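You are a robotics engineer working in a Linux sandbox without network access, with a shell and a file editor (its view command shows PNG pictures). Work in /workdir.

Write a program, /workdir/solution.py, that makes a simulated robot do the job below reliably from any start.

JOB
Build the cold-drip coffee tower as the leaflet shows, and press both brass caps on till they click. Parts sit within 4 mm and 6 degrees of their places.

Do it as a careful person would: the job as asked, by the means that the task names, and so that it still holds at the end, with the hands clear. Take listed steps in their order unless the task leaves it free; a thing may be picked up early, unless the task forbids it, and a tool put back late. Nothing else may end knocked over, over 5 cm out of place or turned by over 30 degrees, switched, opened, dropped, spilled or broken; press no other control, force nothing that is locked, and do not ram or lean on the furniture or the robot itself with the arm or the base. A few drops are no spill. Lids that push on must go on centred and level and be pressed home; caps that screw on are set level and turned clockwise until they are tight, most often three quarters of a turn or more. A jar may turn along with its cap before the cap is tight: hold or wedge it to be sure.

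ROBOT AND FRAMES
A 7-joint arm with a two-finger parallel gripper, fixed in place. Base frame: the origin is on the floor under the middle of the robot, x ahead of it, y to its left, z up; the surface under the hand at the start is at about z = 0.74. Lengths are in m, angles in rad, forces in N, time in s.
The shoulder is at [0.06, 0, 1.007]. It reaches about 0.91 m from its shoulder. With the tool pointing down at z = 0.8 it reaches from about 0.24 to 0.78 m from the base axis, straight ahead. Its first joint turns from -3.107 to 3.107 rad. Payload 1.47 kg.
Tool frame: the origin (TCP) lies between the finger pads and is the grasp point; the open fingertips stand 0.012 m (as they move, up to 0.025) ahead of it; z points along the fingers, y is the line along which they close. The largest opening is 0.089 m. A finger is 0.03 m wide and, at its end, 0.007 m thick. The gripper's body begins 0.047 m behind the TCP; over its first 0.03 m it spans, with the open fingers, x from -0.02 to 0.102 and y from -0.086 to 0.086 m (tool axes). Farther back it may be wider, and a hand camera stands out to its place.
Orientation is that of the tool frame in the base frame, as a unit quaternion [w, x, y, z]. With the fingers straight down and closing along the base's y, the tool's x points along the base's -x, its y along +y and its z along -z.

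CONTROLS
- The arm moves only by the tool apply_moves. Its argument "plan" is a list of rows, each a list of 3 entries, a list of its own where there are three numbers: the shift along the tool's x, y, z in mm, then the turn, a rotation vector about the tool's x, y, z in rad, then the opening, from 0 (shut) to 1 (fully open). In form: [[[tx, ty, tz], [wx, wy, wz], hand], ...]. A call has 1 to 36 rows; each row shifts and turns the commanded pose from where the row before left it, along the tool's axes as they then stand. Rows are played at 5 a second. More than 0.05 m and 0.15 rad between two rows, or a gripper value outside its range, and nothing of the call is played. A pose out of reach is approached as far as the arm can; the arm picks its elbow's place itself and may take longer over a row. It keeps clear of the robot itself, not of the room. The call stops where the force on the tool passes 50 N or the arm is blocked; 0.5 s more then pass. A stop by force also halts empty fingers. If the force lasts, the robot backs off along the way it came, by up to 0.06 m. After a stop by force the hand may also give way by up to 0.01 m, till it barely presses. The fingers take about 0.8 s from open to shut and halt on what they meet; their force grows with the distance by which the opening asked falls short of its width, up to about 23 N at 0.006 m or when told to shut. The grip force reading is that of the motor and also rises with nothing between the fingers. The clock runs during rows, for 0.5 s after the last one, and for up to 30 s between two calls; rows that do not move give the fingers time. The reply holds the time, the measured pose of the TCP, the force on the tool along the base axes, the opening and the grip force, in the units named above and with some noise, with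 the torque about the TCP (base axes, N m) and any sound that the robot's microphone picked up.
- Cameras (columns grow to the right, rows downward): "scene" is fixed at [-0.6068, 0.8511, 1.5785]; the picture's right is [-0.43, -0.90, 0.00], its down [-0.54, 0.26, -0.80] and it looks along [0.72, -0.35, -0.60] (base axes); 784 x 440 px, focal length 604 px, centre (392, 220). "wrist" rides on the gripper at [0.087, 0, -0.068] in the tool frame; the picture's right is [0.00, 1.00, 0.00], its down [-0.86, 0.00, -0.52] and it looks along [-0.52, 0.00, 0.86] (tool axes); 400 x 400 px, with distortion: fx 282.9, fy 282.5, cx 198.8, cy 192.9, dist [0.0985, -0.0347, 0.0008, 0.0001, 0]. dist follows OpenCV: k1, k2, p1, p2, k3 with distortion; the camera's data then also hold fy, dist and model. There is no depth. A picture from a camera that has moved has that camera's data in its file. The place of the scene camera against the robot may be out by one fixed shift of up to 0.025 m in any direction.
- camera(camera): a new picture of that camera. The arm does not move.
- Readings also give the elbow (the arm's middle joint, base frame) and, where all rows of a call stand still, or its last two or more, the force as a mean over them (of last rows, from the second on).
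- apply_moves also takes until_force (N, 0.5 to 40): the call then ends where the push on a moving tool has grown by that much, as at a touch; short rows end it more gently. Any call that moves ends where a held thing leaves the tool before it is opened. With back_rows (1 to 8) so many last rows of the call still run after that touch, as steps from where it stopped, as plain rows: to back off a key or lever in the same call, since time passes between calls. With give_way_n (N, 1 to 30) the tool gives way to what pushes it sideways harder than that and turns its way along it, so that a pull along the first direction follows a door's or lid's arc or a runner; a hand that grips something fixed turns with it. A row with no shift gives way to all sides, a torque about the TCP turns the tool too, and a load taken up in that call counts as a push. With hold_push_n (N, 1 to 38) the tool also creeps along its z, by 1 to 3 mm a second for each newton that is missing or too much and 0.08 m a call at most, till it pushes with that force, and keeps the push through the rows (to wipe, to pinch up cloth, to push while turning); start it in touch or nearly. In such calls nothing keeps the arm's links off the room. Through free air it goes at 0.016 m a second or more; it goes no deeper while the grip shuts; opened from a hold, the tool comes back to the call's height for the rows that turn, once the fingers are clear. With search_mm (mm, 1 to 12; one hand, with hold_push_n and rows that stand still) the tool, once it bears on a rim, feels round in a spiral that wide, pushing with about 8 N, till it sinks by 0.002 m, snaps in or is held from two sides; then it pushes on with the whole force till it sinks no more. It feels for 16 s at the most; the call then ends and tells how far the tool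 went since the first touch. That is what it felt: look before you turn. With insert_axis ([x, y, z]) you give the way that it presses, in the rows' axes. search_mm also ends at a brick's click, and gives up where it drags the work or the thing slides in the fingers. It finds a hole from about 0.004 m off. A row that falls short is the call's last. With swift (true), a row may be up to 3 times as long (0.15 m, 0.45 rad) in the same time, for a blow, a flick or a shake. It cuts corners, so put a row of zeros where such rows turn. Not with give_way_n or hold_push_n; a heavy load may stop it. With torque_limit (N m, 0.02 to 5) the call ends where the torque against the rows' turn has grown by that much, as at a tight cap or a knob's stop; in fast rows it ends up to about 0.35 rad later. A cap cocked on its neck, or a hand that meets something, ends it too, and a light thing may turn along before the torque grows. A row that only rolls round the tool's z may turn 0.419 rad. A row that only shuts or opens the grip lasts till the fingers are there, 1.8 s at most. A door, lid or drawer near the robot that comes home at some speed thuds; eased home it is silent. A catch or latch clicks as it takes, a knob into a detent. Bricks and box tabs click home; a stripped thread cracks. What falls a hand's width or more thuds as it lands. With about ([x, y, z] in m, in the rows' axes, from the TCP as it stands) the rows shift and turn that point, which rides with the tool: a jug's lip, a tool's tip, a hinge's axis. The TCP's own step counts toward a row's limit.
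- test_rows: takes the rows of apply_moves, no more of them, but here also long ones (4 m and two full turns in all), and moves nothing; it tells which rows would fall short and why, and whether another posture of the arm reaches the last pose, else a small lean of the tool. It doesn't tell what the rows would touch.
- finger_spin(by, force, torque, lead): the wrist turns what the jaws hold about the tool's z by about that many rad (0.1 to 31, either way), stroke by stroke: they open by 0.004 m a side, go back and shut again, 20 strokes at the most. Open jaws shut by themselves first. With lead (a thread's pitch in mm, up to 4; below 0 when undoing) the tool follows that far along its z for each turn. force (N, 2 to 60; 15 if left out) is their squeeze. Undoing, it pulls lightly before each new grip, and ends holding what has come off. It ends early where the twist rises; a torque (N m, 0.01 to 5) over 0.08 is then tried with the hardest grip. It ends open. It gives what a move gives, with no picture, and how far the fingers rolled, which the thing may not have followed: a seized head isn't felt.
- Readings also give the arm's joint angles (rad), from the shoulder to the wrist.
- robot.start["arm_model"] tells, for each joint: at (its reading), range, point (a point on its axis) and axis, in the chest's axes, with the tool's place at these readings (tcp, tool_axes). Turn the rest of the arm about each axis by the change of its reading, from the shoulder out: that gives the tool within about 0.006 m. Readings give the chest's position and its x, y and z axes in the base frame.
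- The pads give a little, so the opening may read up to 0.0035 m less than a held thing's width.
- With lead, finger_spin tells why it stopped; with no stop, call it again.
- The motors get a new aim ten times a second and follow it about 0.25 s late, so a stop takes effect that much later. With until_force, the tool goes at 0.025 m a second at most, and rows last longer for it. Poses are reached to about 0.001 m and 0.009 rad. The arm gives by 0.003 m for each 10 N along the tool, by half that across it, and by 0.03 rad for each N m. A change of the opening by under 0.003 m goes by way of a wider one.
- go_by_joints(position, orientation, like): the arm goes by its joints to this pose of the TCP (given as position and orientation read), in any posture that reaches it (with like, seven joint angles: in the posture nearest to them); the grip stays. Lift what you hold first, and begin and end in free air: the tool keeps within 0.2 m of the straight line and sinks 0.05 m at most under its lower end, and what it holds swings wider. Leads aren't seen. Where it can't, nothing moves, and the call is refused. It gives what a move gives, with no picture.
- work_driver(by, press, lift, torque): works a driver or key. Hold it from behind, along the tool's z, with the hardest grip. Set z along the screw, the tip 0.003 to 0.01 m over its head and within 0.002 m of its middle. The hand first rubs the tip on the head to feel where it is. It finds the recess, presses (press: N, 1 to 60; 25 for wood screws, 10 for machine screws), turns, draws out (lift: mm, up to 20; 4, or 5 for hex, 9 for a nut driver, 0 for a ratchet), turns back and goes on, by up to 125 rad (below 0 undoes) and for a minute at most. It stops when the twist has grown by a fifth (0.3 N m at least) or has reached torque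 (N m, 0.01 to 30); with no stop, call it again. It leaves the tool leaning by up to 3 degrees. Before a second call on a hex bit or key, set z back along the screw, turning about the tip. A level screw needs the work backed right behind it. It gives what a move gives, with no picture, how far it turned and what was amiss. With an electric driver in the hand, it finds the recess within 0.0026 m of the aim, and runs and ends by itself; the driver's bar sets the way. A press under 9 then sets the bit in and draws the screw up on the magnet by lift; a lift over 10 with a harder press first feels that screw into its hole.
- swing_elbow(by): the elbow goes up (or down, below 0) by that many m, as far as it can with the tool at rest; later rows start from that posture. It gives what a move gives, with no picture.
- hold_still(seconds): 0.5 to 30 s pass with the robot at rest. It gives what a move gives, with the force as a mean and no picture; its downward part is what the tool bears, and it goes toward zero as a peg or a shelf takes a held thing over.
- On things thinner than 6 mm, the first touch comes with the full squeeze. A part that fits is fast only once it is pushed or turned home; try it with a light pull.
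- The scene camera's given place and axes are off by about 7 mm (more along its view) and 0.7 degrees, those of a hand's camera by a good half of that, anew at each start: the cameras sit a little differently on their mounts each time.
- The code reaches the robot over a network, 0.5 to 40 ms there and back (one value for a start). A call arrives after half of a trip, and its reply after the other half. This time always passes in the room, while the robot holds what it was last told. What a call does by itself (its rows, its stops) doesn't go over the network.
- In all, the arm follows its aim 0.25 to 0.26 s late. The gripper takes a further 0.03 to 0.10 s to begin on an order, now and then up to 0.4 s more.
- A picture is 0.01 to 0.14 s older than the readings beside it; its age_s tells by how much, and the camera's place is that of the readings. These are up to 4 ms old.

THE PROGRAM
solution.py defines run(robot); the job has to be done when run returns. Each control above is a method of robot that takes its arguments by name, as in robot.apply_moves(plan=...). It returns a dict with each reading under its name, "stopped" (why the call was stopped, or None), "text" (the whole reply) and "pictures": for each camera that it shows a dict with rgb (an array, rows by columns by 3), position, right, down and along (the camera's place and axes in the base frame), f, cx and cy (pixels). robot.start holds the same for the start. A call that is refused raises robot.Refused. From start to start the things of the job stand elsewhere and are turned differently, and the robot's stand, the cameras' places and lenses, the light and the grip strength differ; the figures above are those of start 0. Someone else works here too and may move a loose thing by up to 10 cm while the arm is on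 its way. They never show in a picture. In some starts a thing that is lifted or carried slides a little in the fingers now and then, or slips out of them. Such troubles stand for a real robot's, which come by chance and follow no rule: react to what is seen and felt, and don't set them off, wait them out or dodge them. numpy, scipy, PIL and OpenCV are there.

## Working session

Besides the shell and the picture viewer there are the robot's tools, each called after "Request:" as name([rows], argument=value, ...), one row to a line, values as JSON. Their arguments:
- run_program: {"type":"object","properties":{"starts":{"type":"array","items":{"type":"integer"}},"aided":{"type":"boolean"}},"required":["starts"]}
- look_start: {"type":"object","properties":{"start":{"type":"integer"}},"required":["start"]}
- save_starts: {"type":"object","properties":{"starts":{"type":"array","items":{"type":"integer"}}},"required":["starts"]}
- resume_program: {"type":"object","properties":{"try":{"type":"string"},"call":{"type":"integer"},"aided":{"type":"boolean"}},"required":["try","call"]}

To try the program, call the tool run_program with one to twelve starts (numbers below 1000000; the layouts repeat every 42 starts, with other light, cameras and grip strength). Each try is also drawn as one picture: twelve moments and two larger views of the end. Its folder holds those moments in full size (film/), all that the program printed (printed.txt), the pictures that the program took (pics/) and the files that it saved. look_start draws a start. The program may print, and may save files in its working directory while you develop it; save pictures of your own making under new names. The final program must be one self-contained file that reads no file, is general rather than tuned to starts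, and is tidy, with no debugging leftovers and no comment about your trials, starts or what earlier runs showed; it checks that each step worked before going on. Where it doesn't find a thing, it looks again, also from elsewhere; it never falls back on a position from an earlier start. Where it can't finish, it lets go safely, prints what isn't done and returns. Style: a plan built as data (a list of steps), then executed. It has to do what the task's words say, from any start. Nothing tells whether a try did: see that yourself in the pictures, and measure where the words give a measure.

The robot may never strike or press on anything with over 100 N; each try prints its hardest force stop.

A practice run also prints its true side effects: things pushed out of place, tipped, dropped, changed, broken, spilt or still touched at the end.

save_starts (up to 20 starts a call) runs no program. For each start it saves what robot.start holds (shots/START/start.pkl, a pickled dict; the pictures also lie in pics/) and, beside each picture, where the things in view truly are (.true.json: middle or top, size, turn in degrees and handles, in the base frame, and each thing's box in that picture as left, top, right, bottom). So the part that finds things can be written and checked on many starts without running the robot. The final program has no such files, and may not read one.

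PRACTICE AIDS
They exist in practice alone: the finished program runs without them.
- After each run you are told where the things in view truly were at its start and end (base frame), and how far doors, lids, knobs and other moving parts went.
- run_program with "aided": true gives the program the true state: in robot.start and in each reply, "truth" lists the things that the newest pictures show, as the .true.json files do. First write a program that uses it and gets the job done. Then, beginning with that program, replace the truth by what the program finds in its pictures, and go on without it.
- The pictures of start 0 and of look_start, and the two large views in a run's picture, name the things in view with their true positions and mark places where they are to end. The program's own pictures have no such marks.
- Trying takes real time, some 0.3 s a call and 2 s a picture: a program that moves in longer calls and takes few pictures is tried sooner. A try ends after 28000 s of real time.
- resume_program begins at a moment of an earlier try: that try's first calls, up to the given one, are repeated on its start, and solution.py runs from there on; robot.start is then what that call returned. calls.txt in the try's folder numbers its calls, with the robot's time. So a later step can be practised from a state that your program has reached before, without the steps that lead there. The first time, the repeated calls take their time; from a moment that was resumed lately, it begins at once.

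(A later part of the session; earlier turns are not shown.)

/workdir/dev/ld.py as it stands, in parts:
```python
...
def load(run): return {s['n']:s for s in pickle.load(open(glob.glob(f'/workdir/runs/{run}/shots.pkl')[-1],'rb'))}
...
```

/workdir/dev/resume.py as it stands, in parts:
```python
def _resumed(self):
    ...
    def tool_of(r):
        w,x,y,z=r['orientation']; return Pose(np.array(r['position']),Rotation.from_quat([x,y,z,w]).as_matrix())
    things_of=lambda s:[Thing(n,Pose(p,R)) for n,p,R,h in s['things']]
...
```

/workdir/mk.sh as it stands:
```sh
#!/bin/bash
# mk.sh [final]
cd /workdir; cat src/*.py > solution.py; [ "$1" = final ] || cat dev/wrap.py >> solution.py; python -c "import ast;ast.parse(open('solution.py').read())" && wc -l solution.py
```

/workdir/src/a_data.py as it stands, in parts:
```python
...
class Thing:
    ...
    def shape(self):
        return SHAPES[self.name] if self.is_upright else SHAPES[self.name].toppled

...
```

Request:
run_program(starts=[2000,2001,2002,2003,2004,2005,2006,2007,2008,2009], aided=false)

```text
start 2000: the program ran to its end; ended at 504 s after 295 calls; force stops 0; side effects: none; picture: runs/025_start2000/film.png
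truly, at the start (base frame, m): tower base middle [0.447, 0.47, 0.764], turned 51.0 degrees; coffee beaker middle [0.205, 0.39, 0.781], turned 2.0 degrees; dark post middle [0.53, 0.25, 0.809], turned -33.0 degrees; pale post middle [0.585, 0.334, 0.8], turned -33.0 degrees; dark post middle [0.558, 0.292, 0.809], turned -33.0 degrees; pale post middle [0.613, 0.375, 0.8], turned -33.0 degrees; dark shelf middle [0.292, 0.599, 0.759], turned -64.0 degrees; pale shelf middle [0.374, 0.64, 0.759], turned -64.0 degrees; grounds cup middle [0.31, 0.345, 0.769], turned 144.0 degrees; mesh filter middle [0.32, 0.206, 0.756], turned 62.0 degrees; drip ring middle [0.38, 0.279, 0.75], turned -24.0 degrees; brass dripper middle [0.494, 0.182, 0.76], turned -54.0 degrees; water flask middle [0.537, 0.403, 0.779], turned -132.0 degrees; flask lid middle [0.147, 0.487, 0.755], turned -111.0 degrees; brass cap middle [0.398, 0.18, 0.75], turned -2.0 degrees; brass cap middle [0.445, 0.128, 0.75], turned 81.0 degrees
truly, at the end (base frame, m): tower base middle [0.447, 0.47, 0.764], turned 51.0 degrees; coffee beaker middle [0.448, 0.471, 0.798], turned -17.0 degrees; dark post middle [0.406, 0.419, 0.826], turned -23.0 degrees; pale post middle [0.489, 0.522, 0.916], turned -34.0 degrees; dark post middle [0.489, 0.522, 0.826], turned 37.0 degrees; pale post middle [0.406, 0.42, 0.916], turned -113.0 degrees; dark shelf middle [0.447, 0.47, 0.859], turned 52.0 degrees; pale shelf middle [0.448, 0.471, 0.951], turned -129.0 degrees; grounds cup middle [0.447, 0.472, 0.874], turned 104.0 degrees; drip ring middle [0.447, 0.472, 0.903], turned -13.0 degrees; brass dripper middle [0.449, 0.471, 0.955], turned -43.0 degrees; water flask middle [0.449, 0.471, 0.998], turned -31.0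 degrees; flask lid middle [0.45, 0.472, 1.042], turned -80.0 degrees; brass cap middle [0.406, 0.42, 0.966], turned 19.0 degrees; brass cap middle [0.489, 0.522, 0.966], turned 112.0 degrees

start 2001: the program ran to its end; ended at 609 s after 342 calls; force stops 0; side effects: none; picture: runs/025_start2001/film.png
truly, at the start (base frame, m): tower base middle [0.367, 0.517, 0.764], turned -49.0 degrees; coffee beaker middle [0.116, 0.525, 0.781], turned 128.0 degrees; dark post middle [0.503, 0.302, 0.809], turned -36.0 degrees; pale post middle [0.562, 0.383, 0.8], turned -36.0 degrees; dark post middle [0.533, 0.343, 0.809], turned -36.0 degrees; pale post middle [0.591, 0.424, 0.8], turned -36.0 degrees; dark shelf middle [0.184, 0.63, 0.759], turned -46.0 degrees; pale shelf middle [0.251, 0.694, 0.759], turned -46.0 degrees; grounds cup middle [0.204, 0.481, 0.769], turned -54.0 degrees; mesh filter middle [0.243, 0.41, 0.756], turned -40.0 degrees; drip ring middle [0.283, 0.34, 0.75], turned -50.0 degrees; brass dripper middle [0.519, 0.454, 0.76], turned 116.0 degrees; water flask middle [0.357, 0.254, 0.779], turned 5.0 degrees; flask lid middle [0.031, 0.56, 0.755], turned 146.0 degrees; brass cap middle [0.383, 0.349, 0.75], turned -42.0 degrees; brass cap middle [0.346, 0.378, 0.75], turned -82.0 degrees
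truly, at the end (base frame, m): tower base middle [0.367, 0.517, 0.764], turned -49.0 degrees; coffee beaker middle [0.367, 0.517, 0.798], turned 109.0 degrees; dark post middle [0.411, 0.467, 0.826], turned -15.0 degrees; pale post middle [0.324, 0.566, 0.916], turned -44.0 degrees; dark post middle [0.324, 0.566, 0.826], turned -16.0 degrees; pale post middle [0.411, 0.467, 0.916], turned -114.0 degrees; dark shelf middle [0.368, 0.516, 0.859], turned 131.0 degrees; pale shelf middle [0.366, 0.516, 0.951], turned -49.0 degrees; grounds cup middle [0.368, 0.516, 0.874], turned -63.0 degrees; drip ring middle [0.368, 0.516, 0.903], turned -19.0 degrees; brass dripper middle [0.366, 0.517, 0.955], turned -131.0 degrees; water flask middle [0.366, 0.517, 0.998], turned 26.0 degrees; flask lid middle [0.366, 0.517, 1.042], turned -153.0 degrees; brass cap middle [0.324, 0.566, 0.966], turned -36.0 degrees; brass cap middle [0.411, 0.467, 0.966], turned -38.0 degrees
the arm was stopped on its way: stopped in row 11: the held thing left the tool; the commanded pose is now the measured one

start 2002: the program ran to its end; ended at 606 s after 322 calls; force stops 0; side effects: none; picture: runs/025_start2002/film.png
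truly, at the start (base frame, m): tower base middle [0.308, 0.541, 0.764], turned -45.0 degrees; coffee beaker middle [0.06, 0.544, 0.781], turned -40.0 degrees; dark post middle [0.45, 0.349, 0.809], turned -50.0 degrees; pale post middle [0.526, 0.414, 0.8], turned -50.0 degrees; dark post middle [0.488, 0.381, 0.809], turned -50.0 degrees; pale post middle [0.564, 0.446, 0.8], turned -50.0 degrees; dark shelf middle [0.14, 0.672, 0.758], turned -62.0 degrees; pale shelf middle [0.23, 0.773, 0.759], turned -52.0 degrees; grounds cup middle [0.135, 0.502, 0.769], turned -47.0 degrees; mesh filter middle [0.411, 0.587, 0.756], turned -36.0 degrees; drip ring middle [0.208, 0.435, 0.75], turned 96.0 degrees; brass dripper middle [0.379, 0.213, 0.76], turned 164.0 degrees; water flask middle [0.415, 0.434, 0.779], turned -110.0 degrees; flask lid middle [0.006, 0.619, 0.755], turned -16.0 degrees; brass cap middle [0.274, 0.338, 0.75], turned 155.0 degrees; brass cap middle [0.366, 0.369, 0.75], turned 85.0 degrees
truly, at the end (base frame, m): tower base middle [0.308, 0.541, 0.764], turned -45.0 degrees; coffee beaker middle [0.307, 0.542, 0.798], turned -65.0 degrees; pale post middle [0.261, 0.588, 0.916], turned -45.0 degrees; dark post middle [0.261, 0.588, 0.826], turned -15.0 degrees; dark shelf middle [0.307, 0.542, 0.859], turned -45.0 degrees; pale shelf middle [0.307, 0.542, 0.951], turned -45.0 degrees; grounds cup middle [0.307, 0.542, 0.874], turned -62.0 degrees; drip ring middle [0.307, 0.542, 0.903], turned 91.0 degrees; brass dripper middle [0.308, 0.543, 0.955], turned 179.0 degrees; water flask middle [0.308, 0.543, 0.998], turned -15.0 degrees; flask lid middle [0.308, 0.543, 1.042], turned 50.0 degrees; brass cap middle [0.261, 0.588, 0.966],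 turned 180.0 degrees

start 2003: the program ran to its end; ended at 655 s after 349 calls; force stops 0; side effects: none; picture: runs/025_start2003/film.png
truly, at the start (base frame, m): tower base middle [0.364, 0.499, 0.764], turned -48.0 degrees; coffee beaker middle [0.132, 0.547, 0.781], turned -55.0 degrees; dark post middle [0.492, 0.324, 0.809], turned -56.0 degrees; pale post middle [0.575, 0.379, 0.8], turned -56.0 degrees; dark post middle [0.533, 0.351, 0.809], turned -56.0 degrees; pale post middle [0.617, 0.407, 0.8], turned -56.0 degrees; dark shelf middle [0.207, 0.628, 0.759], turned -45.0 degrees; pale shelf middle [0.281, 0.721, 0.759], turned -28.0 degrees; grounds cup middle [0.197, 0.477, 0.769], turned -29.0 degrees; mesh filter middle [0.271, 0.444, 0.756], turned -47.0 degrees; drip ring middle [0.328, 0.348, 0.75], turned -51.0 degrees; brass dripper middle [0.395, 0.629, 0.76], turned -46.0 degrees; water flask middle [0.523, 0.511, 0.779], turned -72.0 degrees; flask lid middle [0.067, 0.604, 0.755], turned -43.0 degrees; brass cap middle [0.384, 0.32, 0.75], turned -52.0 degrees; brass cap middle [0.411, 0.352, 0.75], turned 37.0 degrees
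truly, at the end (base frame, m): tower base middle [0.364, 0.499, 0.764], turned -48.0 degrees; coffee beaker middle [0.364, 0.498, 0.798], turned -73.0 degrees; dark post middle [0.408, 0.45, 0.826], turned -44.0 degrees; pale post middle [0.32, 0.548, 0.916], turned -55.0 degrees; dark post middle [0.32, 0.548, 0.826], turned -34.0 degrees; pale post middle [0.408, 0.45, 0.916], turned -135.0 degrees; dark shelf middle [0.365, 0.499, 0.859], turned -48.0 degrees; pale shelf middle [0.364, 0.498, 0.951], turned 132.0 degrees; grounds cup middle [0.366, 0.5, 0.874], turned -38.0 degrees; drip ring middle [0.365, 0.499, 0.903], turned 1.0 degrees; brass dripper middle [0.364, 0.498, 0.955], turned -94.0 degrees; water flask middle [0.364, 0.498, 0.998], turned 70.0 degrees; flask lid middle [0.365, 0.498, 1.042], turned 9.0 degrees; brass cap middle [0.32, 0.548, 0.966], turned -50.0 degrees; brass cap middle [0.408, 0.45, 0.966], turned 139.0 degrees

start 2004: the program ran to its end; ended at 523 s after 296 calls; force stops 0; side effects: none; picture: runs/025_start2004/film.png
truly, at the start (base frame, m): tower base middle [0.338, 0.421, 0.764], turned -48.0 degrees; coffee beaker middle [0.117, 0.429, 0.781], turned -55.0 degrees; dark post middle [0.441, 0.154, 0.809], turned -47.0 degrees; pale post middle [0.514, 0.223, 0.8], turned -47.0 degrees; dark post middle [0.477, 0.188, 0.809], turned -47.0 degrees; pale post middle [0.55, 0.257, 0.8], turned -47.0 degrees; dark shelf middle [0.162, 0.55, 0.755], turned -60.0 degrees; pale shelf middle [0.31, 0.634, 0.759], turned -42.0 degrees; grounds cup middle [0.185, 0.384, 0.769], turned -46.0 degrees; mesh filter middle [0.254, 0.325, 0.756], turned -98.0 degrees; drip ring middle [0.328, 0.229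, 0.75], turned -37.0 degrees; brass dripper middle [0.416, 0.289, 0.76], turned 43.0 degrees; water flask middle [0.451, 0.553, 0.778], turned 34.0 degrees; flask lid middle [0.055, 0.508, 0.755], turned -106.0 degrees; brass cap middle [0.451, 0.249, 0.75], turned -82.0 degrees; brass cap middle [0.467, 0.327, 0.75], turned 87.0 degrees
truly, at the end (base frame, m): tower base middle [0.338, 0.421, 0.764], turned -48.0 degrees; coffee beaker middle [0.339, 0.422, 0.798], turned -83.0 degrees; dark post middle [0.293, 0.469, 0.826], turned -4.0 degrees; pale post middle [0.293, 0.469, 0.916], turned -34.0 degrees; dark post middle [0.382, 0.372, 0.826], turned -14.0 degrees; pale post middle [0.382, 0.372, 0.916], turned -105.0 degrees; dark shelf middle [0.338, 0.421, 0.859], turned 133.0 degrees; pale shelf middle [0.338, 0.42, 0.951], turned 132.0 degrees; grounds cup middle [0.338, 0.422, 0.874], turned -74.0 degrees; drip ring middle [0.338, 0.423, 0.903], turned -16.0 degrees; brass dripper middle [0.337, 0.42, 0.955], turned 134.0 degrees; water flask middle [0.337, 0.42, 0.998], turned -115.0 degrees; flask lid middle [0.337, 0.419, 1.042], turned -34.0 degrees; brass cap middle [0.293, 0.469, 0.966], turned 10.0 degrees; brass cap middle [0.382, 0.372, 0.966], turned 179.0 degrees

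start 2005: the program ran to its end; ended at 532 s after 296 calls; force stops 0; side effects: none; picture: runs/025_start2005/film.png
truly, at the start (base frame, m): tower base middle [0.312, 0.477, 0.764], turned -47.0 degrees; coffee beaker middle [0.127, 0.494, 0.781], turned -139.0 degrees; dark post middle [0.497, 0.319, 0.809], turned -52.0 degrees; pale post middle [0.575, 0.381, 0.8], turned -52.0 degrees; dark post middle [0.536, 0.35, 0.809], turned -52.0 degrees; pale post middle [0.614, 0.412, 0.8], turned -52.0 degrees; dark shelf middle [0.163, 0.642, 0.759], turned -14.0 degrees; pale shelf middle [0.233, 0.714, 0.759], turned -39.0 degrees; grounds cup middle [0.366, 0.595, 0.769], turned 19.0 degrees; mesh filter middle [0.243, 0.304, 0.756], turned 32.0 degrees; drip ring middle [0.308, 0.248, 0.75], turned 6.0 degrees; brass dripper middle [0.348, 0.168, 0.76], turned 141.0 degrees; water flask middle [0.464, 0.395, 0.779], turned 142.0 degrees; flask lid middle [0.004, 0.547, 0.755], turned -39.0 degrees; brass cap middle [0.251, 0.389, 0.75], turned 115.0 degrees; brass cap middle [0.385, 0.369, 0.75], turned 11.0 degrees
truly, at the end (base frame, m): tower base middle [0.312, 0.477, 0.764], turned -47.0 degrees; coffee beaker middle [0.312, 0.478, 0.798], turned -156.0 degrees; dark post middle [0.357, 0.429, 0.826], turned -39.0 degrees; pale post middle [0.266, 0.525, 0.916], turned -48.0 degrees; dark post middle [0.266, 0.525, 0.826], turned -18.0 degrees; pale post middle [0.357, 0.429, 0.916], turned -158.0 degrees; dark shelf middle [0.311, 0.478, 0.859], turned 133.0 degrees; pale shelf middle [0.311, 0.477, 0.951], turned 133.0 degrees; grounds cup middle [0.312, 0.479, 0.874], turned 81.0 degrees; drip ring middle [0.313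, 0.48, 0.903], turned 19.0 degrees; brass dripper middle [0.312, 0.478, 0.955], turned 164.0 degrees; water flask middle [0.312, 0.479, 0.998], turned -165.0 degrees; flask lid middle [0.312, 0.48, 1.042], turned 25.0 degrees; brass cap middle [0.266, 0.525, 0.966], turned -12.0 degrees; brass cap middle [0.357, 0.429, 0.966], turned 153.0 degrees

start 2006: the program ran to its end; ended at 689 s after 352 calls; force stops 0; side effects: none; picture: runs/025_start2006/film.png
truly, at the start (base frame, m): tower base middle [0.494, 0.521, 0.764], turned -45.0 degrees; coffee beaker middle [0.364, 0.359, 0.781], turned -11.0 degrees; dark post middle [0.595, 0.274, 0.809], turned -45.0 degrees; pale post middle [0.665, 0.345, 0.8], turned -45.0 degrees; dark post middle [0.63, 0.31, 0.809], turned -45.0 degrees; pale post middle [0.7, 0.381, 0.8], turned -45.0 degrees; dark shelf middle [0.324, 0.638, 0.759], turned -39.0 degrees; pale shelf middle [0.383, 0.709, 0.759], turned -39.0 degrees; grounds cup middle [0.298, 0.528, 0.769], turned -8.0 degrees; mesh filter middle [0.534, 0.181, 0.756], turned -147.0 degrees; drip ring middle [0.454, 0.285, 0.75], turned -77.0 degrees; brass dripper middle [0.478, 0.379, 0.76], turned -55.0 degrees; water flask middle [0.586, 0.394, 0.779], turned 138.0 degrees; flask lid middle [0.184, 0.587, 0.755], turned -53.0 degrees; brass cap middle [0.601, 0.203, 0.75], turned 179.0 degrees; brass cap middle [0.65, 0.477, 0.75], turned -4.0 degrees
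truly, at the end (base frame, m): tower base middle [0.494, 0.521, 0.764], turned -45.0 degrees; coffee beaker middle [0.494, 0.522, 0.798], turned 4.0 degrees; pale post middle [0.448, 0.568, 0.916], turned -21.0 degrees; dark post middle [0.448, 0.568, 0.826], turned -20.0 degrees; dark shelf middle [0.494, 0.521, 0.859], turned -45.0 degrees; pale shelf middle [0.494, 0.521, 0.951], turned -45.0 degrees; grounds cup middle [0.494, 0.522, 0.874], turned -44.0 degrees; drip ring middle [0.493, 0.522, 0.903], turned -63.0 degrees; brass dripper middle [0.493, 0.521, 0.955], turned -10.0 degrees; water flask middle [0.493, 0.521, 0.998], turned 3.0 degrees; flask lid middle [0.493, 0.52, 1.042], turned -18.0 degrees; brass cap middle [0.54, 0.474, 0.966], turned -177.0 degrees; brass cap middle [0.448, 0.568, 0.966], turned -59.0 degrees

start 2007: the program ran to its end; ended at 550 s after 320 calls; force stops 0; side effects: none; picture: runs/025_start2007/film.png
truly, at the start (base frame, m): tower base middle [0.568, 0.112, 0.764], turned -73.0 degrees; coffee beaker middle [0.342, 0.275, 0.781], turned -92.0 degrees; dark post middle [0.476, -0.126, 0.809], turned -95.0 degrees; pale post middle [0.576, -0.134, 0.8], turned -95.0 degrees; dark post middle [0.526, -0.13, 0.809], turned -95.0 degrees; pale post middle [0.626, -0.138, 0.8], turned -95.0 degrees; dark shelf middle [0.485, 0.319, 0.759], turned -93.0 degrees; pale shelf middle [0.599, 0.322, 0.759], turned 64.0 degrees; grounds cup middle [0.326, 0.119, 0.769], turned -54.0 degrees; mesh filter middle [0.52, -0.051, 0.756], turned -21.0 degrees; drip ring middle [0.427, -0.053, 0.75], turned -175.0 degrees; brass dripper middle [0.348, -0.192, 0.759], turned -144.0 degrees; water flask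 middle [0.599, -0.043, 0.779], turned -96.0 degrees; flask lid middle [0.382, 0.379, 0.755], turned 34.0 degrees; brass cap middle [0.405, 0.165, 0.75], turned -59.0 degrees; brass cap middle [0.451, 0.018, 0.75], turned -18.0 degrees
truly, at the end (base frame, m): tower base middle [0.568, 0.112, 0.764], turned -73.0 degrees; coffee beaker middle [0.568, 0.113, 0.798], turned -95.0 degrees; dark post middle [0.548, 0.176, 0.826], turned -59.0 degrees; pale post middle [0.548, 0.175, 0.916], turned -98.0 degrees; dark post middle [0.587, 0.049, 0.826], turned -32.0 degrees; pale post middle [0.587, 0.049, 0.916], turned 178.0 degrees; dark shelf middle [0.568, 0.112, 0.859], turned 107.0 degrees; pale shelf middle [0.568, 0.112, 0.951], turned 107.0 degrees; grounds cup middle [0.568, 0.112, 0.874], turned -57.0 degrees; drip ring middle [0.567, 0.112, 0.903], turned -149.0 degrees; brass dripper middle [0.568, 0.112, 0.955], turned 154.0 degrees; water flask middle [0.569, 0.112, 0.998], turned 21.0 degrees; flask lid middle [0.569, 0.112, 1.042], turned 62.0 degrees; brass cap middle [0.548, 0.175, 0.966], turned -82.0 degrees; brass cap middle [0.587, 0.049, 0.966], turned 28.0 degrees
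the dripper did not come up: stopped in row 4: the held thing left the tool; the commanded pose is now the measured one

start 2008: the program ran to its end; ended at 617 s after 352 calls; force stops 0; side effects: none; picture: runs/025_start2008/film.png
truly, at the start (base frame, m): tower base middle [0.372, -0.33, 0.764], turned -33.0 degrees; coffee beaker middle [0.391, -0.079, 0.781], turned -134.0 degrees; dark post middle [0.192, -0.467, 0.809], turned -132.0 degrees; pale post middle [0.266, -0.534, 0.8], turned -132.0 degrees; dark post middle [0.229, -0.5, 0.809], turned -132.0 degrees; pale post middle [0.303, -0.568, 0.8], turned -132.0 degrees; dark shelf middle [0.455, -0.168, 0.759], turned -130.0 degrees; pale shelf middle [0.525, -0.228, 0.759], turned -130.0 degrees; grounds cup middle [0.328, -0.142, 0.769], turned -133.0 degrees; mesh filter middle [0.257, -0.174, 0.756], turned -36.0 degrees; drip ring middle [0.205, -0.247, 0.75], turned -176.0 degrees; brass dripper middle [0.282, -0.413, 0.76], turned -178.0 degrees; water flask middle [0.35, -0.636, 0.777], turned -98.0 degrees; flask lid middle [0.547, -0.059, 0.755], turned -131.0 degrees; brass cap middle [0.198, -0.355, 0.75], turned -94.0 degrees; brass cap middle [0.146, -0.343, 0.75], turned 15.0 degrees
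truly, at the end (base frame, m): tower base middle [0.372, -0.33, 0.764], turned -33.0 degrees; coffee beaker middle [0.373, -0.331, 0.798], turned -167.0 degrees; dark post middle [0.428, -0.366, 0.826], turned -145.0 degrees; pale post middle [0.428, -0.366, 0.916], turned -105.0 degrees; dark post middle [0.317, -0.295, 0.826], turned -115.0 degrees; pale post middle [0.317, -0.295, 0.916], turned -115.0 degrees; dark shelf middle [0.372, -0.331, 0.859], turned 147.0 degrees; pale shelf middle [0.373, -0.331, 0.951], turned -33.0 degrees; grounds cup middle [0.372, -0.332, 0.874], turned -145.0 degrees; drip ring middle [0.372, -0.332, 0.903], turned 131.0 degrees; brass dripper middle [0.373, -0.331, 0.955], turned -121.0 degrees; water flask middle [0.373, -0.331, 0.998], turned -91.0 degrees; flask lid middle [0.373, -0.331, 1.042], turned -67.0 degrees; brass cap middle [0.317, -0.295, 0.966], turned -56.0 degrees; brass cap middle [0.428, -0.366, 0.966], turned 32.0 degrees
the mesh filter is not where it was
the mesh filter is not where it was
the flask lid is not where it was

start 2009: the program ran to its end; ended at 561 s after 320 calls; force stops 0; side effects: none; picture: runs/025_start2009/film.png
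truly, at the start (base frame, m): tower base middle [0.551, -0.017, 0.764], turned -164.0 degrees; coffee beaker middle [0.355, 0.198, 0.781], turned -165.0 degrees; dark post middle [0.438, -0.247, 0.809], turned -85.0 degrees; pale post middle [0.538, -0.238, 0.8], turned -85.0 degrees; dark post middle [0.488, -0.243, 0.809], turned -85.0 degrees; pale post middle [0.588, -0.234, 0.8], turned -85.0 degrees; dark shelf middle [0.52, 0.194, 0.759], turned -106.0 degrees; pale shelf middle [0.614, 0.238, 0.759], turned -85.0 degrees; grounds cup middle [0.342, 0.067, 0.769], turned 174.0 degrees; mesh filter middle [0.499, -0.166, 0.756], turned -95.0 degrees; drip ring middle [0.292, -0.07, 0.75], turned -111.0 degrees; brass dripper middle [0.693, -0.256, 0.758], turned 87.0 degrees; water flask middle [0.616, -0.156, 0.779], turned 70.0 degrees; flask lid middle [0.36, 0.289, 0.755], turned 90.0 degrees; brass cap middle [0.386, -0.211, 0.75], turned -22.0 degrees; brass cap middle [0.372, -0.042, 0.75], turned -36.0 degrees
truly, at the end (base frame, m): tower base middle [0.551, -0.017, 0.764], turned -164.0 degrees; coffee beaker middle [0.552, -0.017, 0.798], turned 161.0 degrees; dark post middle [0.488, -0.035, 0.826], turned -69.0 degrees; pale post middle [0.615, 0.001, 0.916], turned -59.0 degrees; dark post middle [0.615, 0.001, 0.826], turned -89.0 degrees; pale post middle [0.488, -0.035, 0.916], turned -69.0 degrees; dark shelf middle [0.552, -0.016, 0.859], turned -164.0 degrees; pale shelf middle [0.551, -0.017, 0.951], turned 16.0 degrees; grounds cup middle [0.552, -0.016, 0.874], turned 160.0 degrees; drip ring middle [0.553, -0.017, 0.903], turned -95.0 degrees; brass dripper middle [0.552, -0.017, 0.955], turned -107.0 degrees; water flask middle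 [0.552, -0.017, 0.998], turned -165.0 degrees; flask lid middle [0.552, -0.018, 1.042], turned 115.0 degrees; brass cap middle [0.615, 0.001, 0.966], turned 9.0 degrees; brass cap middle [0.488, -0.035, 0.966], turned -89.0 degrees
the mesh filter is not where it was
it found no way there; nothing moved
```

```bash
cd /workdir; ls runs/025_start2002 runs/025_start2002/film; ls runs/025_start2002/pics | head -5; ls runs/025_start2002/pics | wc -l; head -30 runs/025_start2002/calls.txt | cut -c1-200; for d in runs/025_*; do echo $d; cat $d/printed.txt; done
```

```text
runs/025_start2002:
calls.txt
film
film.png
pics
printed.txt
solution.py

runs/025_start2002/film:
00_0s.png
01_27s.png
02_75s.png
03_105s.png
04_137s.png
05_192s.png
06_231s.png
07_286s.png
08_339s.png
09_425s.png
10_503s.png
11_606s.png
000_scene.json
000_scene.png
000_wrist.json
000_wrist.png
002_wrist.json
166
1 5.0 s apply_moves
2 5.0 s camera
3 7.3 s apply_moves
4 7.3 s camera
5 10.5 s apply_moves
6 10.5 s camera
7 14.1 s apply_moves
8 14.2 s camera
9 19.7 s apply_moves
10 19.8 s camera
11 21.8 s apply_moves
12 21.8 s camera
13 24.4 s apply_moves
14 24.4 s camera
15 27.4 s apply_moves
16 27.4 s camera
17 30.8 s apply_moves
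18 30.9 s camera
19 51.9 s apply_moves
20 52.0 s camera
21 56.0 s apply_moves
22 56.0 s camera
23 60.0 s apply_moves
24 60.0 s camera
25 74.6 s apply_moves
26 74.6 s camera
27 75.8 s apply_moves
28 78.7 s apply_moves
29 78.8 s camera
30 80.0 s apply_moves
runs/025_start2000
runs/025_start2001
the arm was stopped on its way: stopped in row 11: the held thing left the tool; the commanded pose is now the measured one
runs/025_start2002
runs/025_start2003
runs/025_start2004
runs/025_start2005
runs/025_start2006
runs/025_start2007
the dripper did not come up: stopped in row 4: the held thing left the tool; the commanded pose is now the measured one
runs/025_start2008
the mesh filter is not where it was
the mesh filter is not where it was
the flask lid is not where it was
runs/025_start2009
the mesh filter is not where it was
it found no way there; nothing moved
```

View /workdir/runs/025_start2002/film.png

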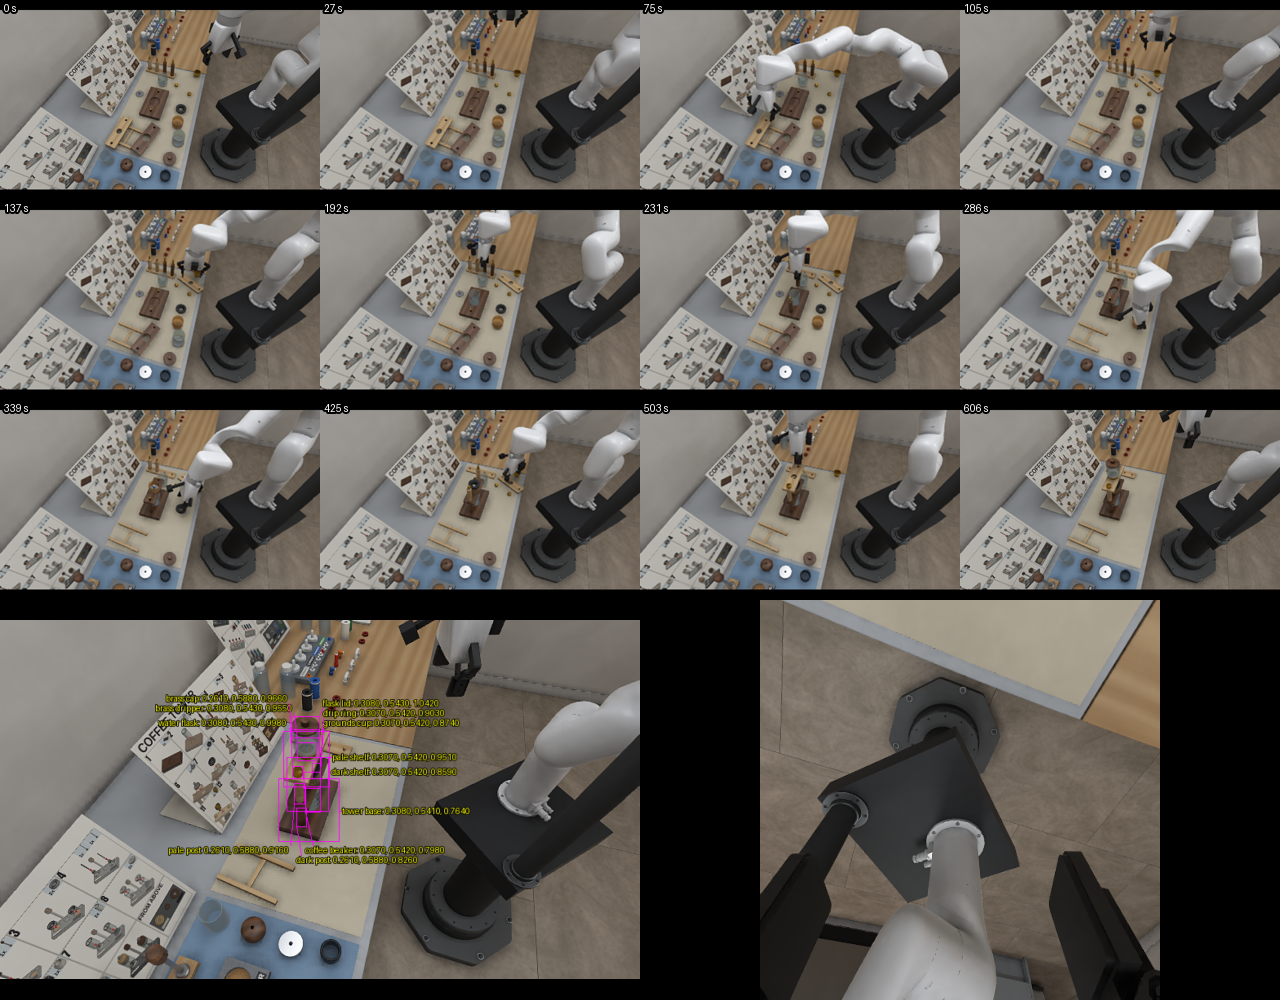

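```bash
cd /workdir && cat > dev/verify.py <<'E'
import sys,glob,json,numpy as np,cv2
# verify.py RUN : for each start, wrist pictures over the tower's axis after the ring, after the dripper, and after the lid
rows=[]
for d in sorted(glob.glob(f'runs/{sys.argv[1]}_*')):
    L=[]
    for f in sorted(glob.glob(d+'/pics/*_wrist.json')):
        j=json.load(open(f)); r,dn,al=(np.array(j[k]) for k in('right','down','along'))
        x=-.856*dn-.517*al; z=-.517*dn+.856*al
        L.append((f[:-4]+'png',np.array(j['position'])-.0866*x+.0682*z))
    axis=L[-1][1][:2]
    on=[(f,p) for f,p in L if np.hypot(*(p[:2]-axis))<.02]
    ring=[f for f,p in on if .94<p[2]<.985][-1]
    ims=[cv2.resize(cv2.imread(f),(260,260),interpolation=cv2.INTER_AREA) for f in(ring,on[-5][0],on[-1][0])]
    row=np.hstack(ims); cv2.putText(row,d[-4:],(4,18),0,.6,(0,0,255),2); rows.append(row)
if len(rows)%2: rows.append(rows[0]*0)
cv2.imwrite('v/a.png',np.vstack([np.hstack(rows[i:i+2]) for i in range(0,len(rows),2)]))
E
python dev/verify.py 025
```

```text
(no output)
```

View /workdir/v/a.png

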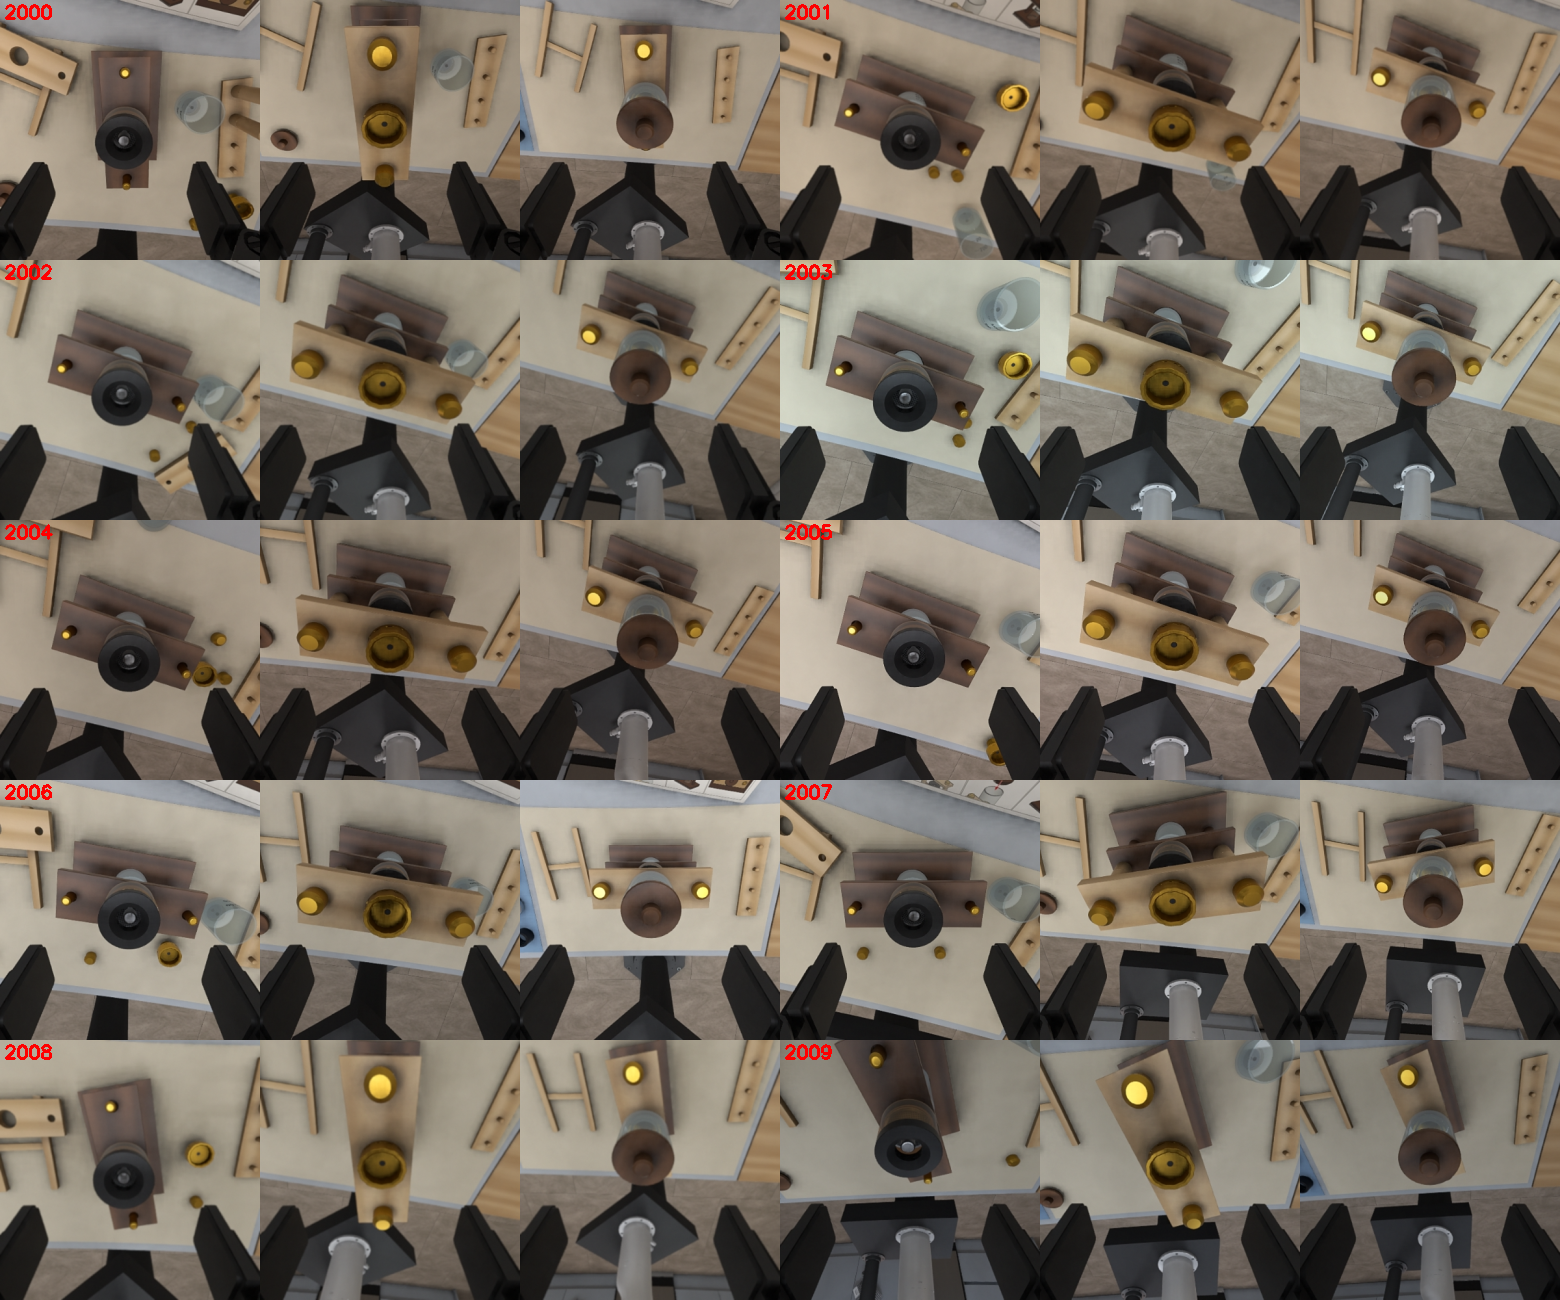

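```bash
cd /workdir && python - <<'E'
import glob,cv2,numpy as np
rows=[]
for s in (2008,2009):
    fs=sorted(glob.glob(f'runs/025_start{s}/film/*.png'))
    ims=[]
    for f in fs:
        im=cv2.imread(f); h,w=im.shape[:2]
        im=cv2.resize(im[int(h*.2):int(h*.9),int(w*.22):int(w*.78)],(400,280)); cv2.putText(im,f'{s} '+f.split('/')[-1][:-4],(4,18),0,.6,(0,0,255),2); ims.append(im)
    rows+= [np.hstack(ims[i:i+4]) for i in (0,4,8)]
cv2.imwrite('v/a.png',np.vstack(rows))
E
```

```text
(no output)
```

View /workdir/v/a.png

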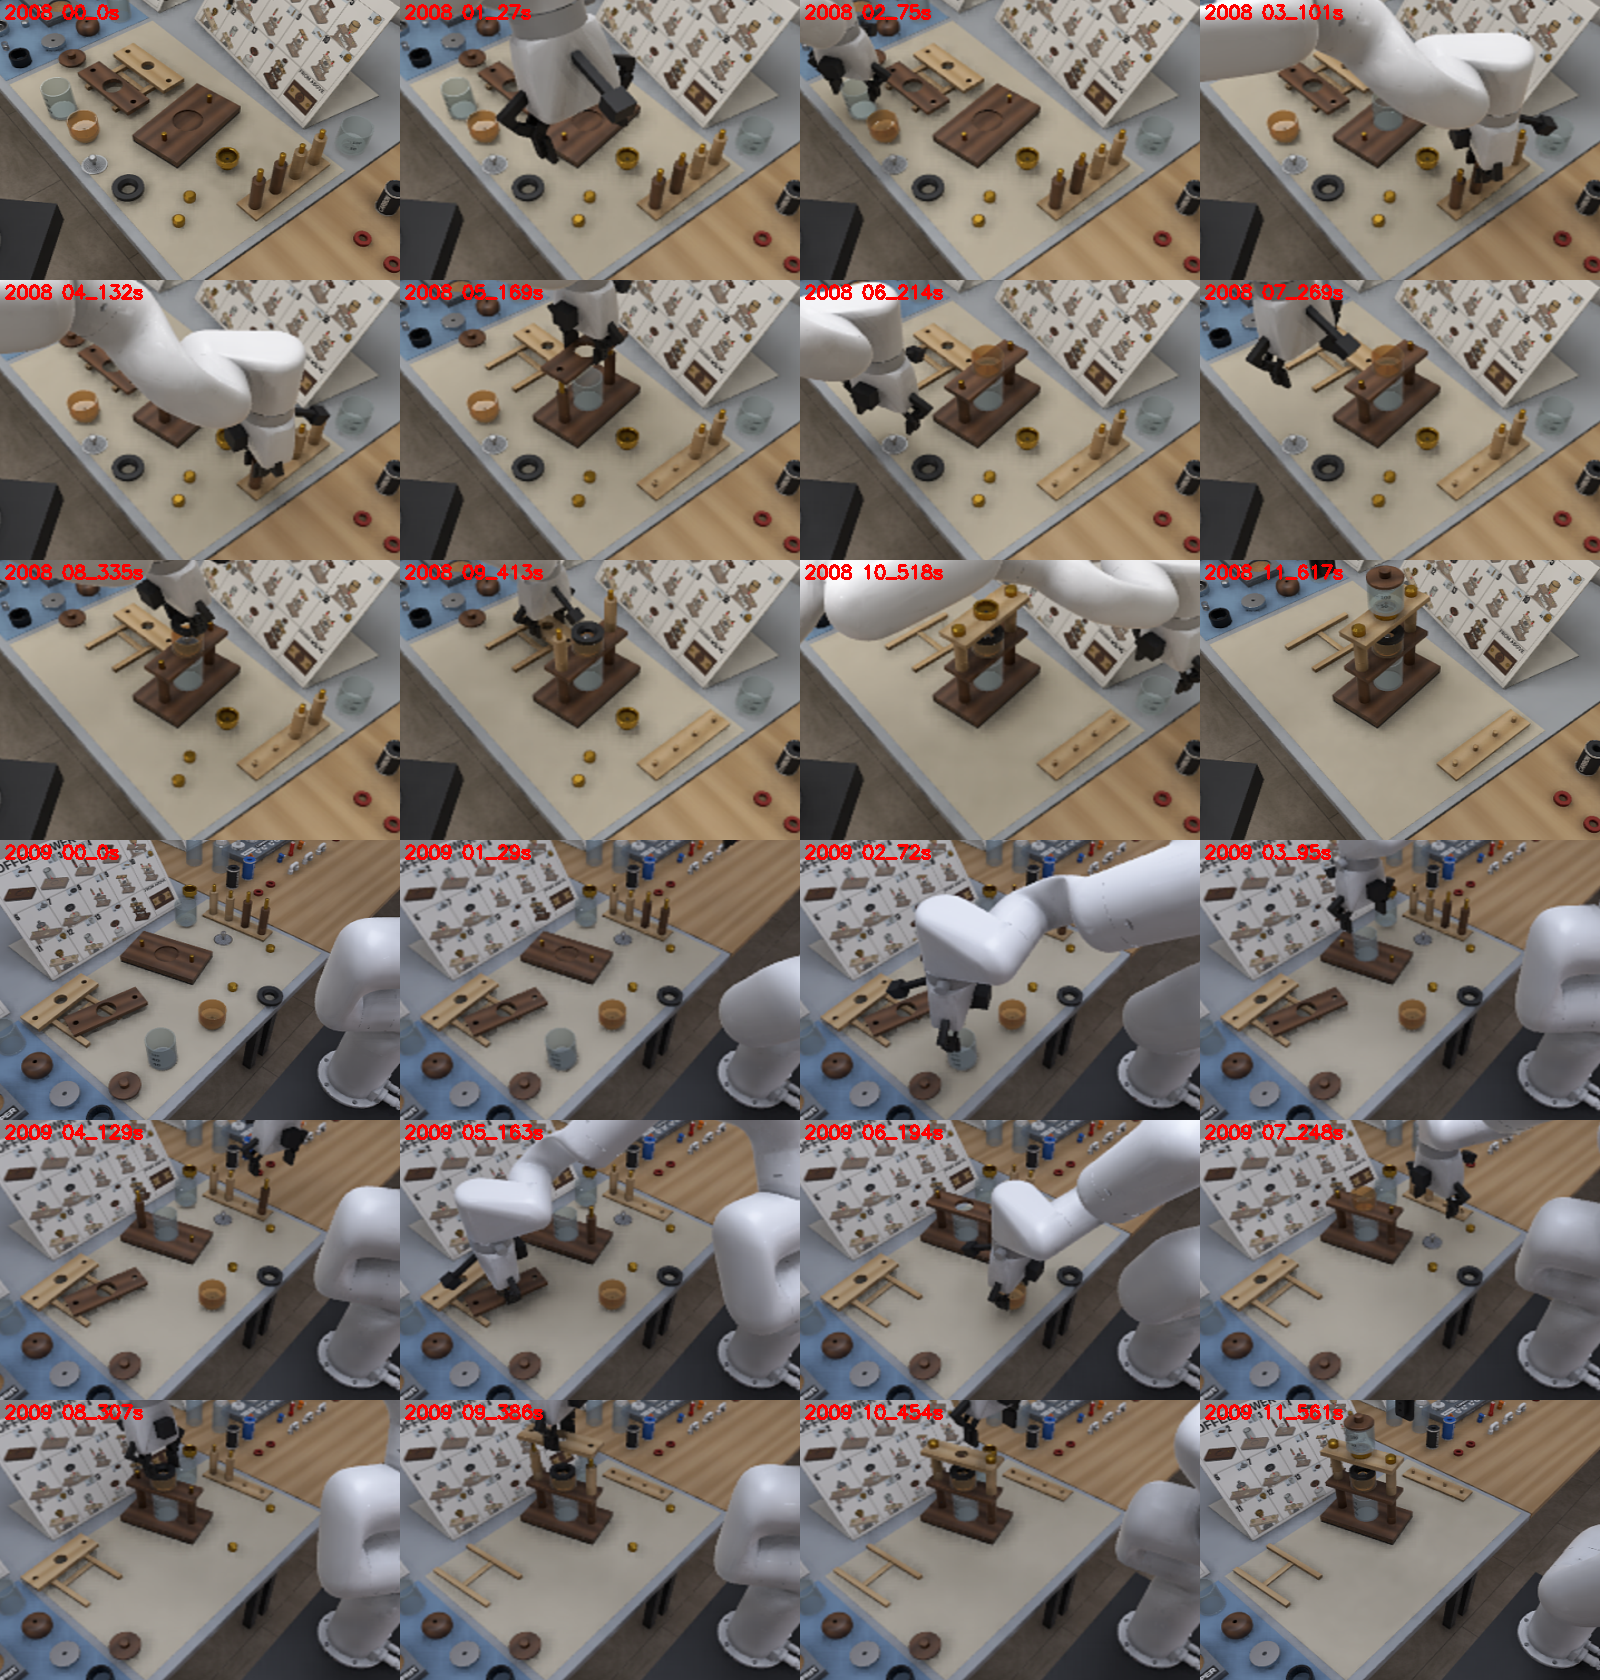

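```bash
cd /workdir && cp solution.py final_v025.py && cp -r src src_v025 && ./mk.sh
```

```text
2084 solution.py
```

Request:
run_program(starts=[2008], aided=true)

```text
start 2008: the program ran to its end; ended at 589 s after 341 calls; force stops 0; side effects: none; picture: runs/026_start2008/film.png
truly, at the start (base frame, m): tower base middle [0.372, -0.33, 0.764], turned -33.0 degrees; coffee beaker middle [0.391, -0.079, 0.781], turned -134.0 degrees; dark post middle [0.192, -0.467, 0.809], turned -132.0 degrees; pale post middle [0.266, -0.534, 0.8], turned -132.0 degrees; dark post middle [0.229, -0.5, 0.809], turned -132.0 degrees; pale post middle [0.303, -0.568, 0.8], turned -132.0 degrees; dark shelf middle [0.455, -0.168, 0.759], turned -130.0 degrees; pale shelf middle [0.525, -0.228, 0.759], turned -130.0 degrees; grounds cup middle [0.328, -0.142, 0.769], turned -133.0 degrees; mesh filter middle [0.257, -0.174, 0.756], turned -36.0 degrees; drip ring middle [0.205, -0.247, 0.75], turned -176.0 degrees; brass dripper middle [0.282, -0.413, 0.76], turned -178.0 degrees; water flask middle [0.35, -0.636, 0.777], turned -98.0 degrees; flask lid middle [0.547, -0.059, 0.755], turned -131.0 degrees; brass cap middle [0.198, -0.355, 0.75], turned -94.0 degrees; brass cap middle [0.146, -0.343, 0.75], turned 15.0 degrees
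truly, at the end (base frame, m): tower base middle [0.372, -0.33, 0.764], turned -33.0 degrees; coffee beaker middle [0.372, -0.331, 0.798], turned -167.0 degrees; dark post middle [0.428, -0.366, 0.826], turned -146.0 degrees; pale post middle [0.428, -0.366, 0.916], turned -105.0 degrees; dark post middle [0.317, -0.295, 0.826], turned -115.0 degrees; pale post middle [0.317, -0.295, 0.916], turned -115.0 degrees; dark shelf middle [0.372, -0.33, 0.859], turned 147.0 degrees; pale shelf middle [0.373, -0.33, 0.951], turned -33.0 degrees; grounds cup middle [0.373, -0.331, 0.874], turned -146.0 degrees; mesh filter middle [0.373, -0.332, 0.885], turned -59.0 degrees; drip ring middle [0.373, -0.331, 0.903], turned 131.0 degrees; brass dripper middle [0.374, -0.33, 0.955], turned -141.0 degrees; water flask middle [0.373, -0.331, 0.998], turned -91.0 degrees; flask lid middle [0.374, -0.331, 1.042], turned -74.0 degrees; brass cap middle [0.317, -0.295, 0.966], turned -37.0 degrees; brass cap middle [0.428, -0.366, 0.966], turned 6.0 degrees
t 588.7 pics 89 cpu 91
```

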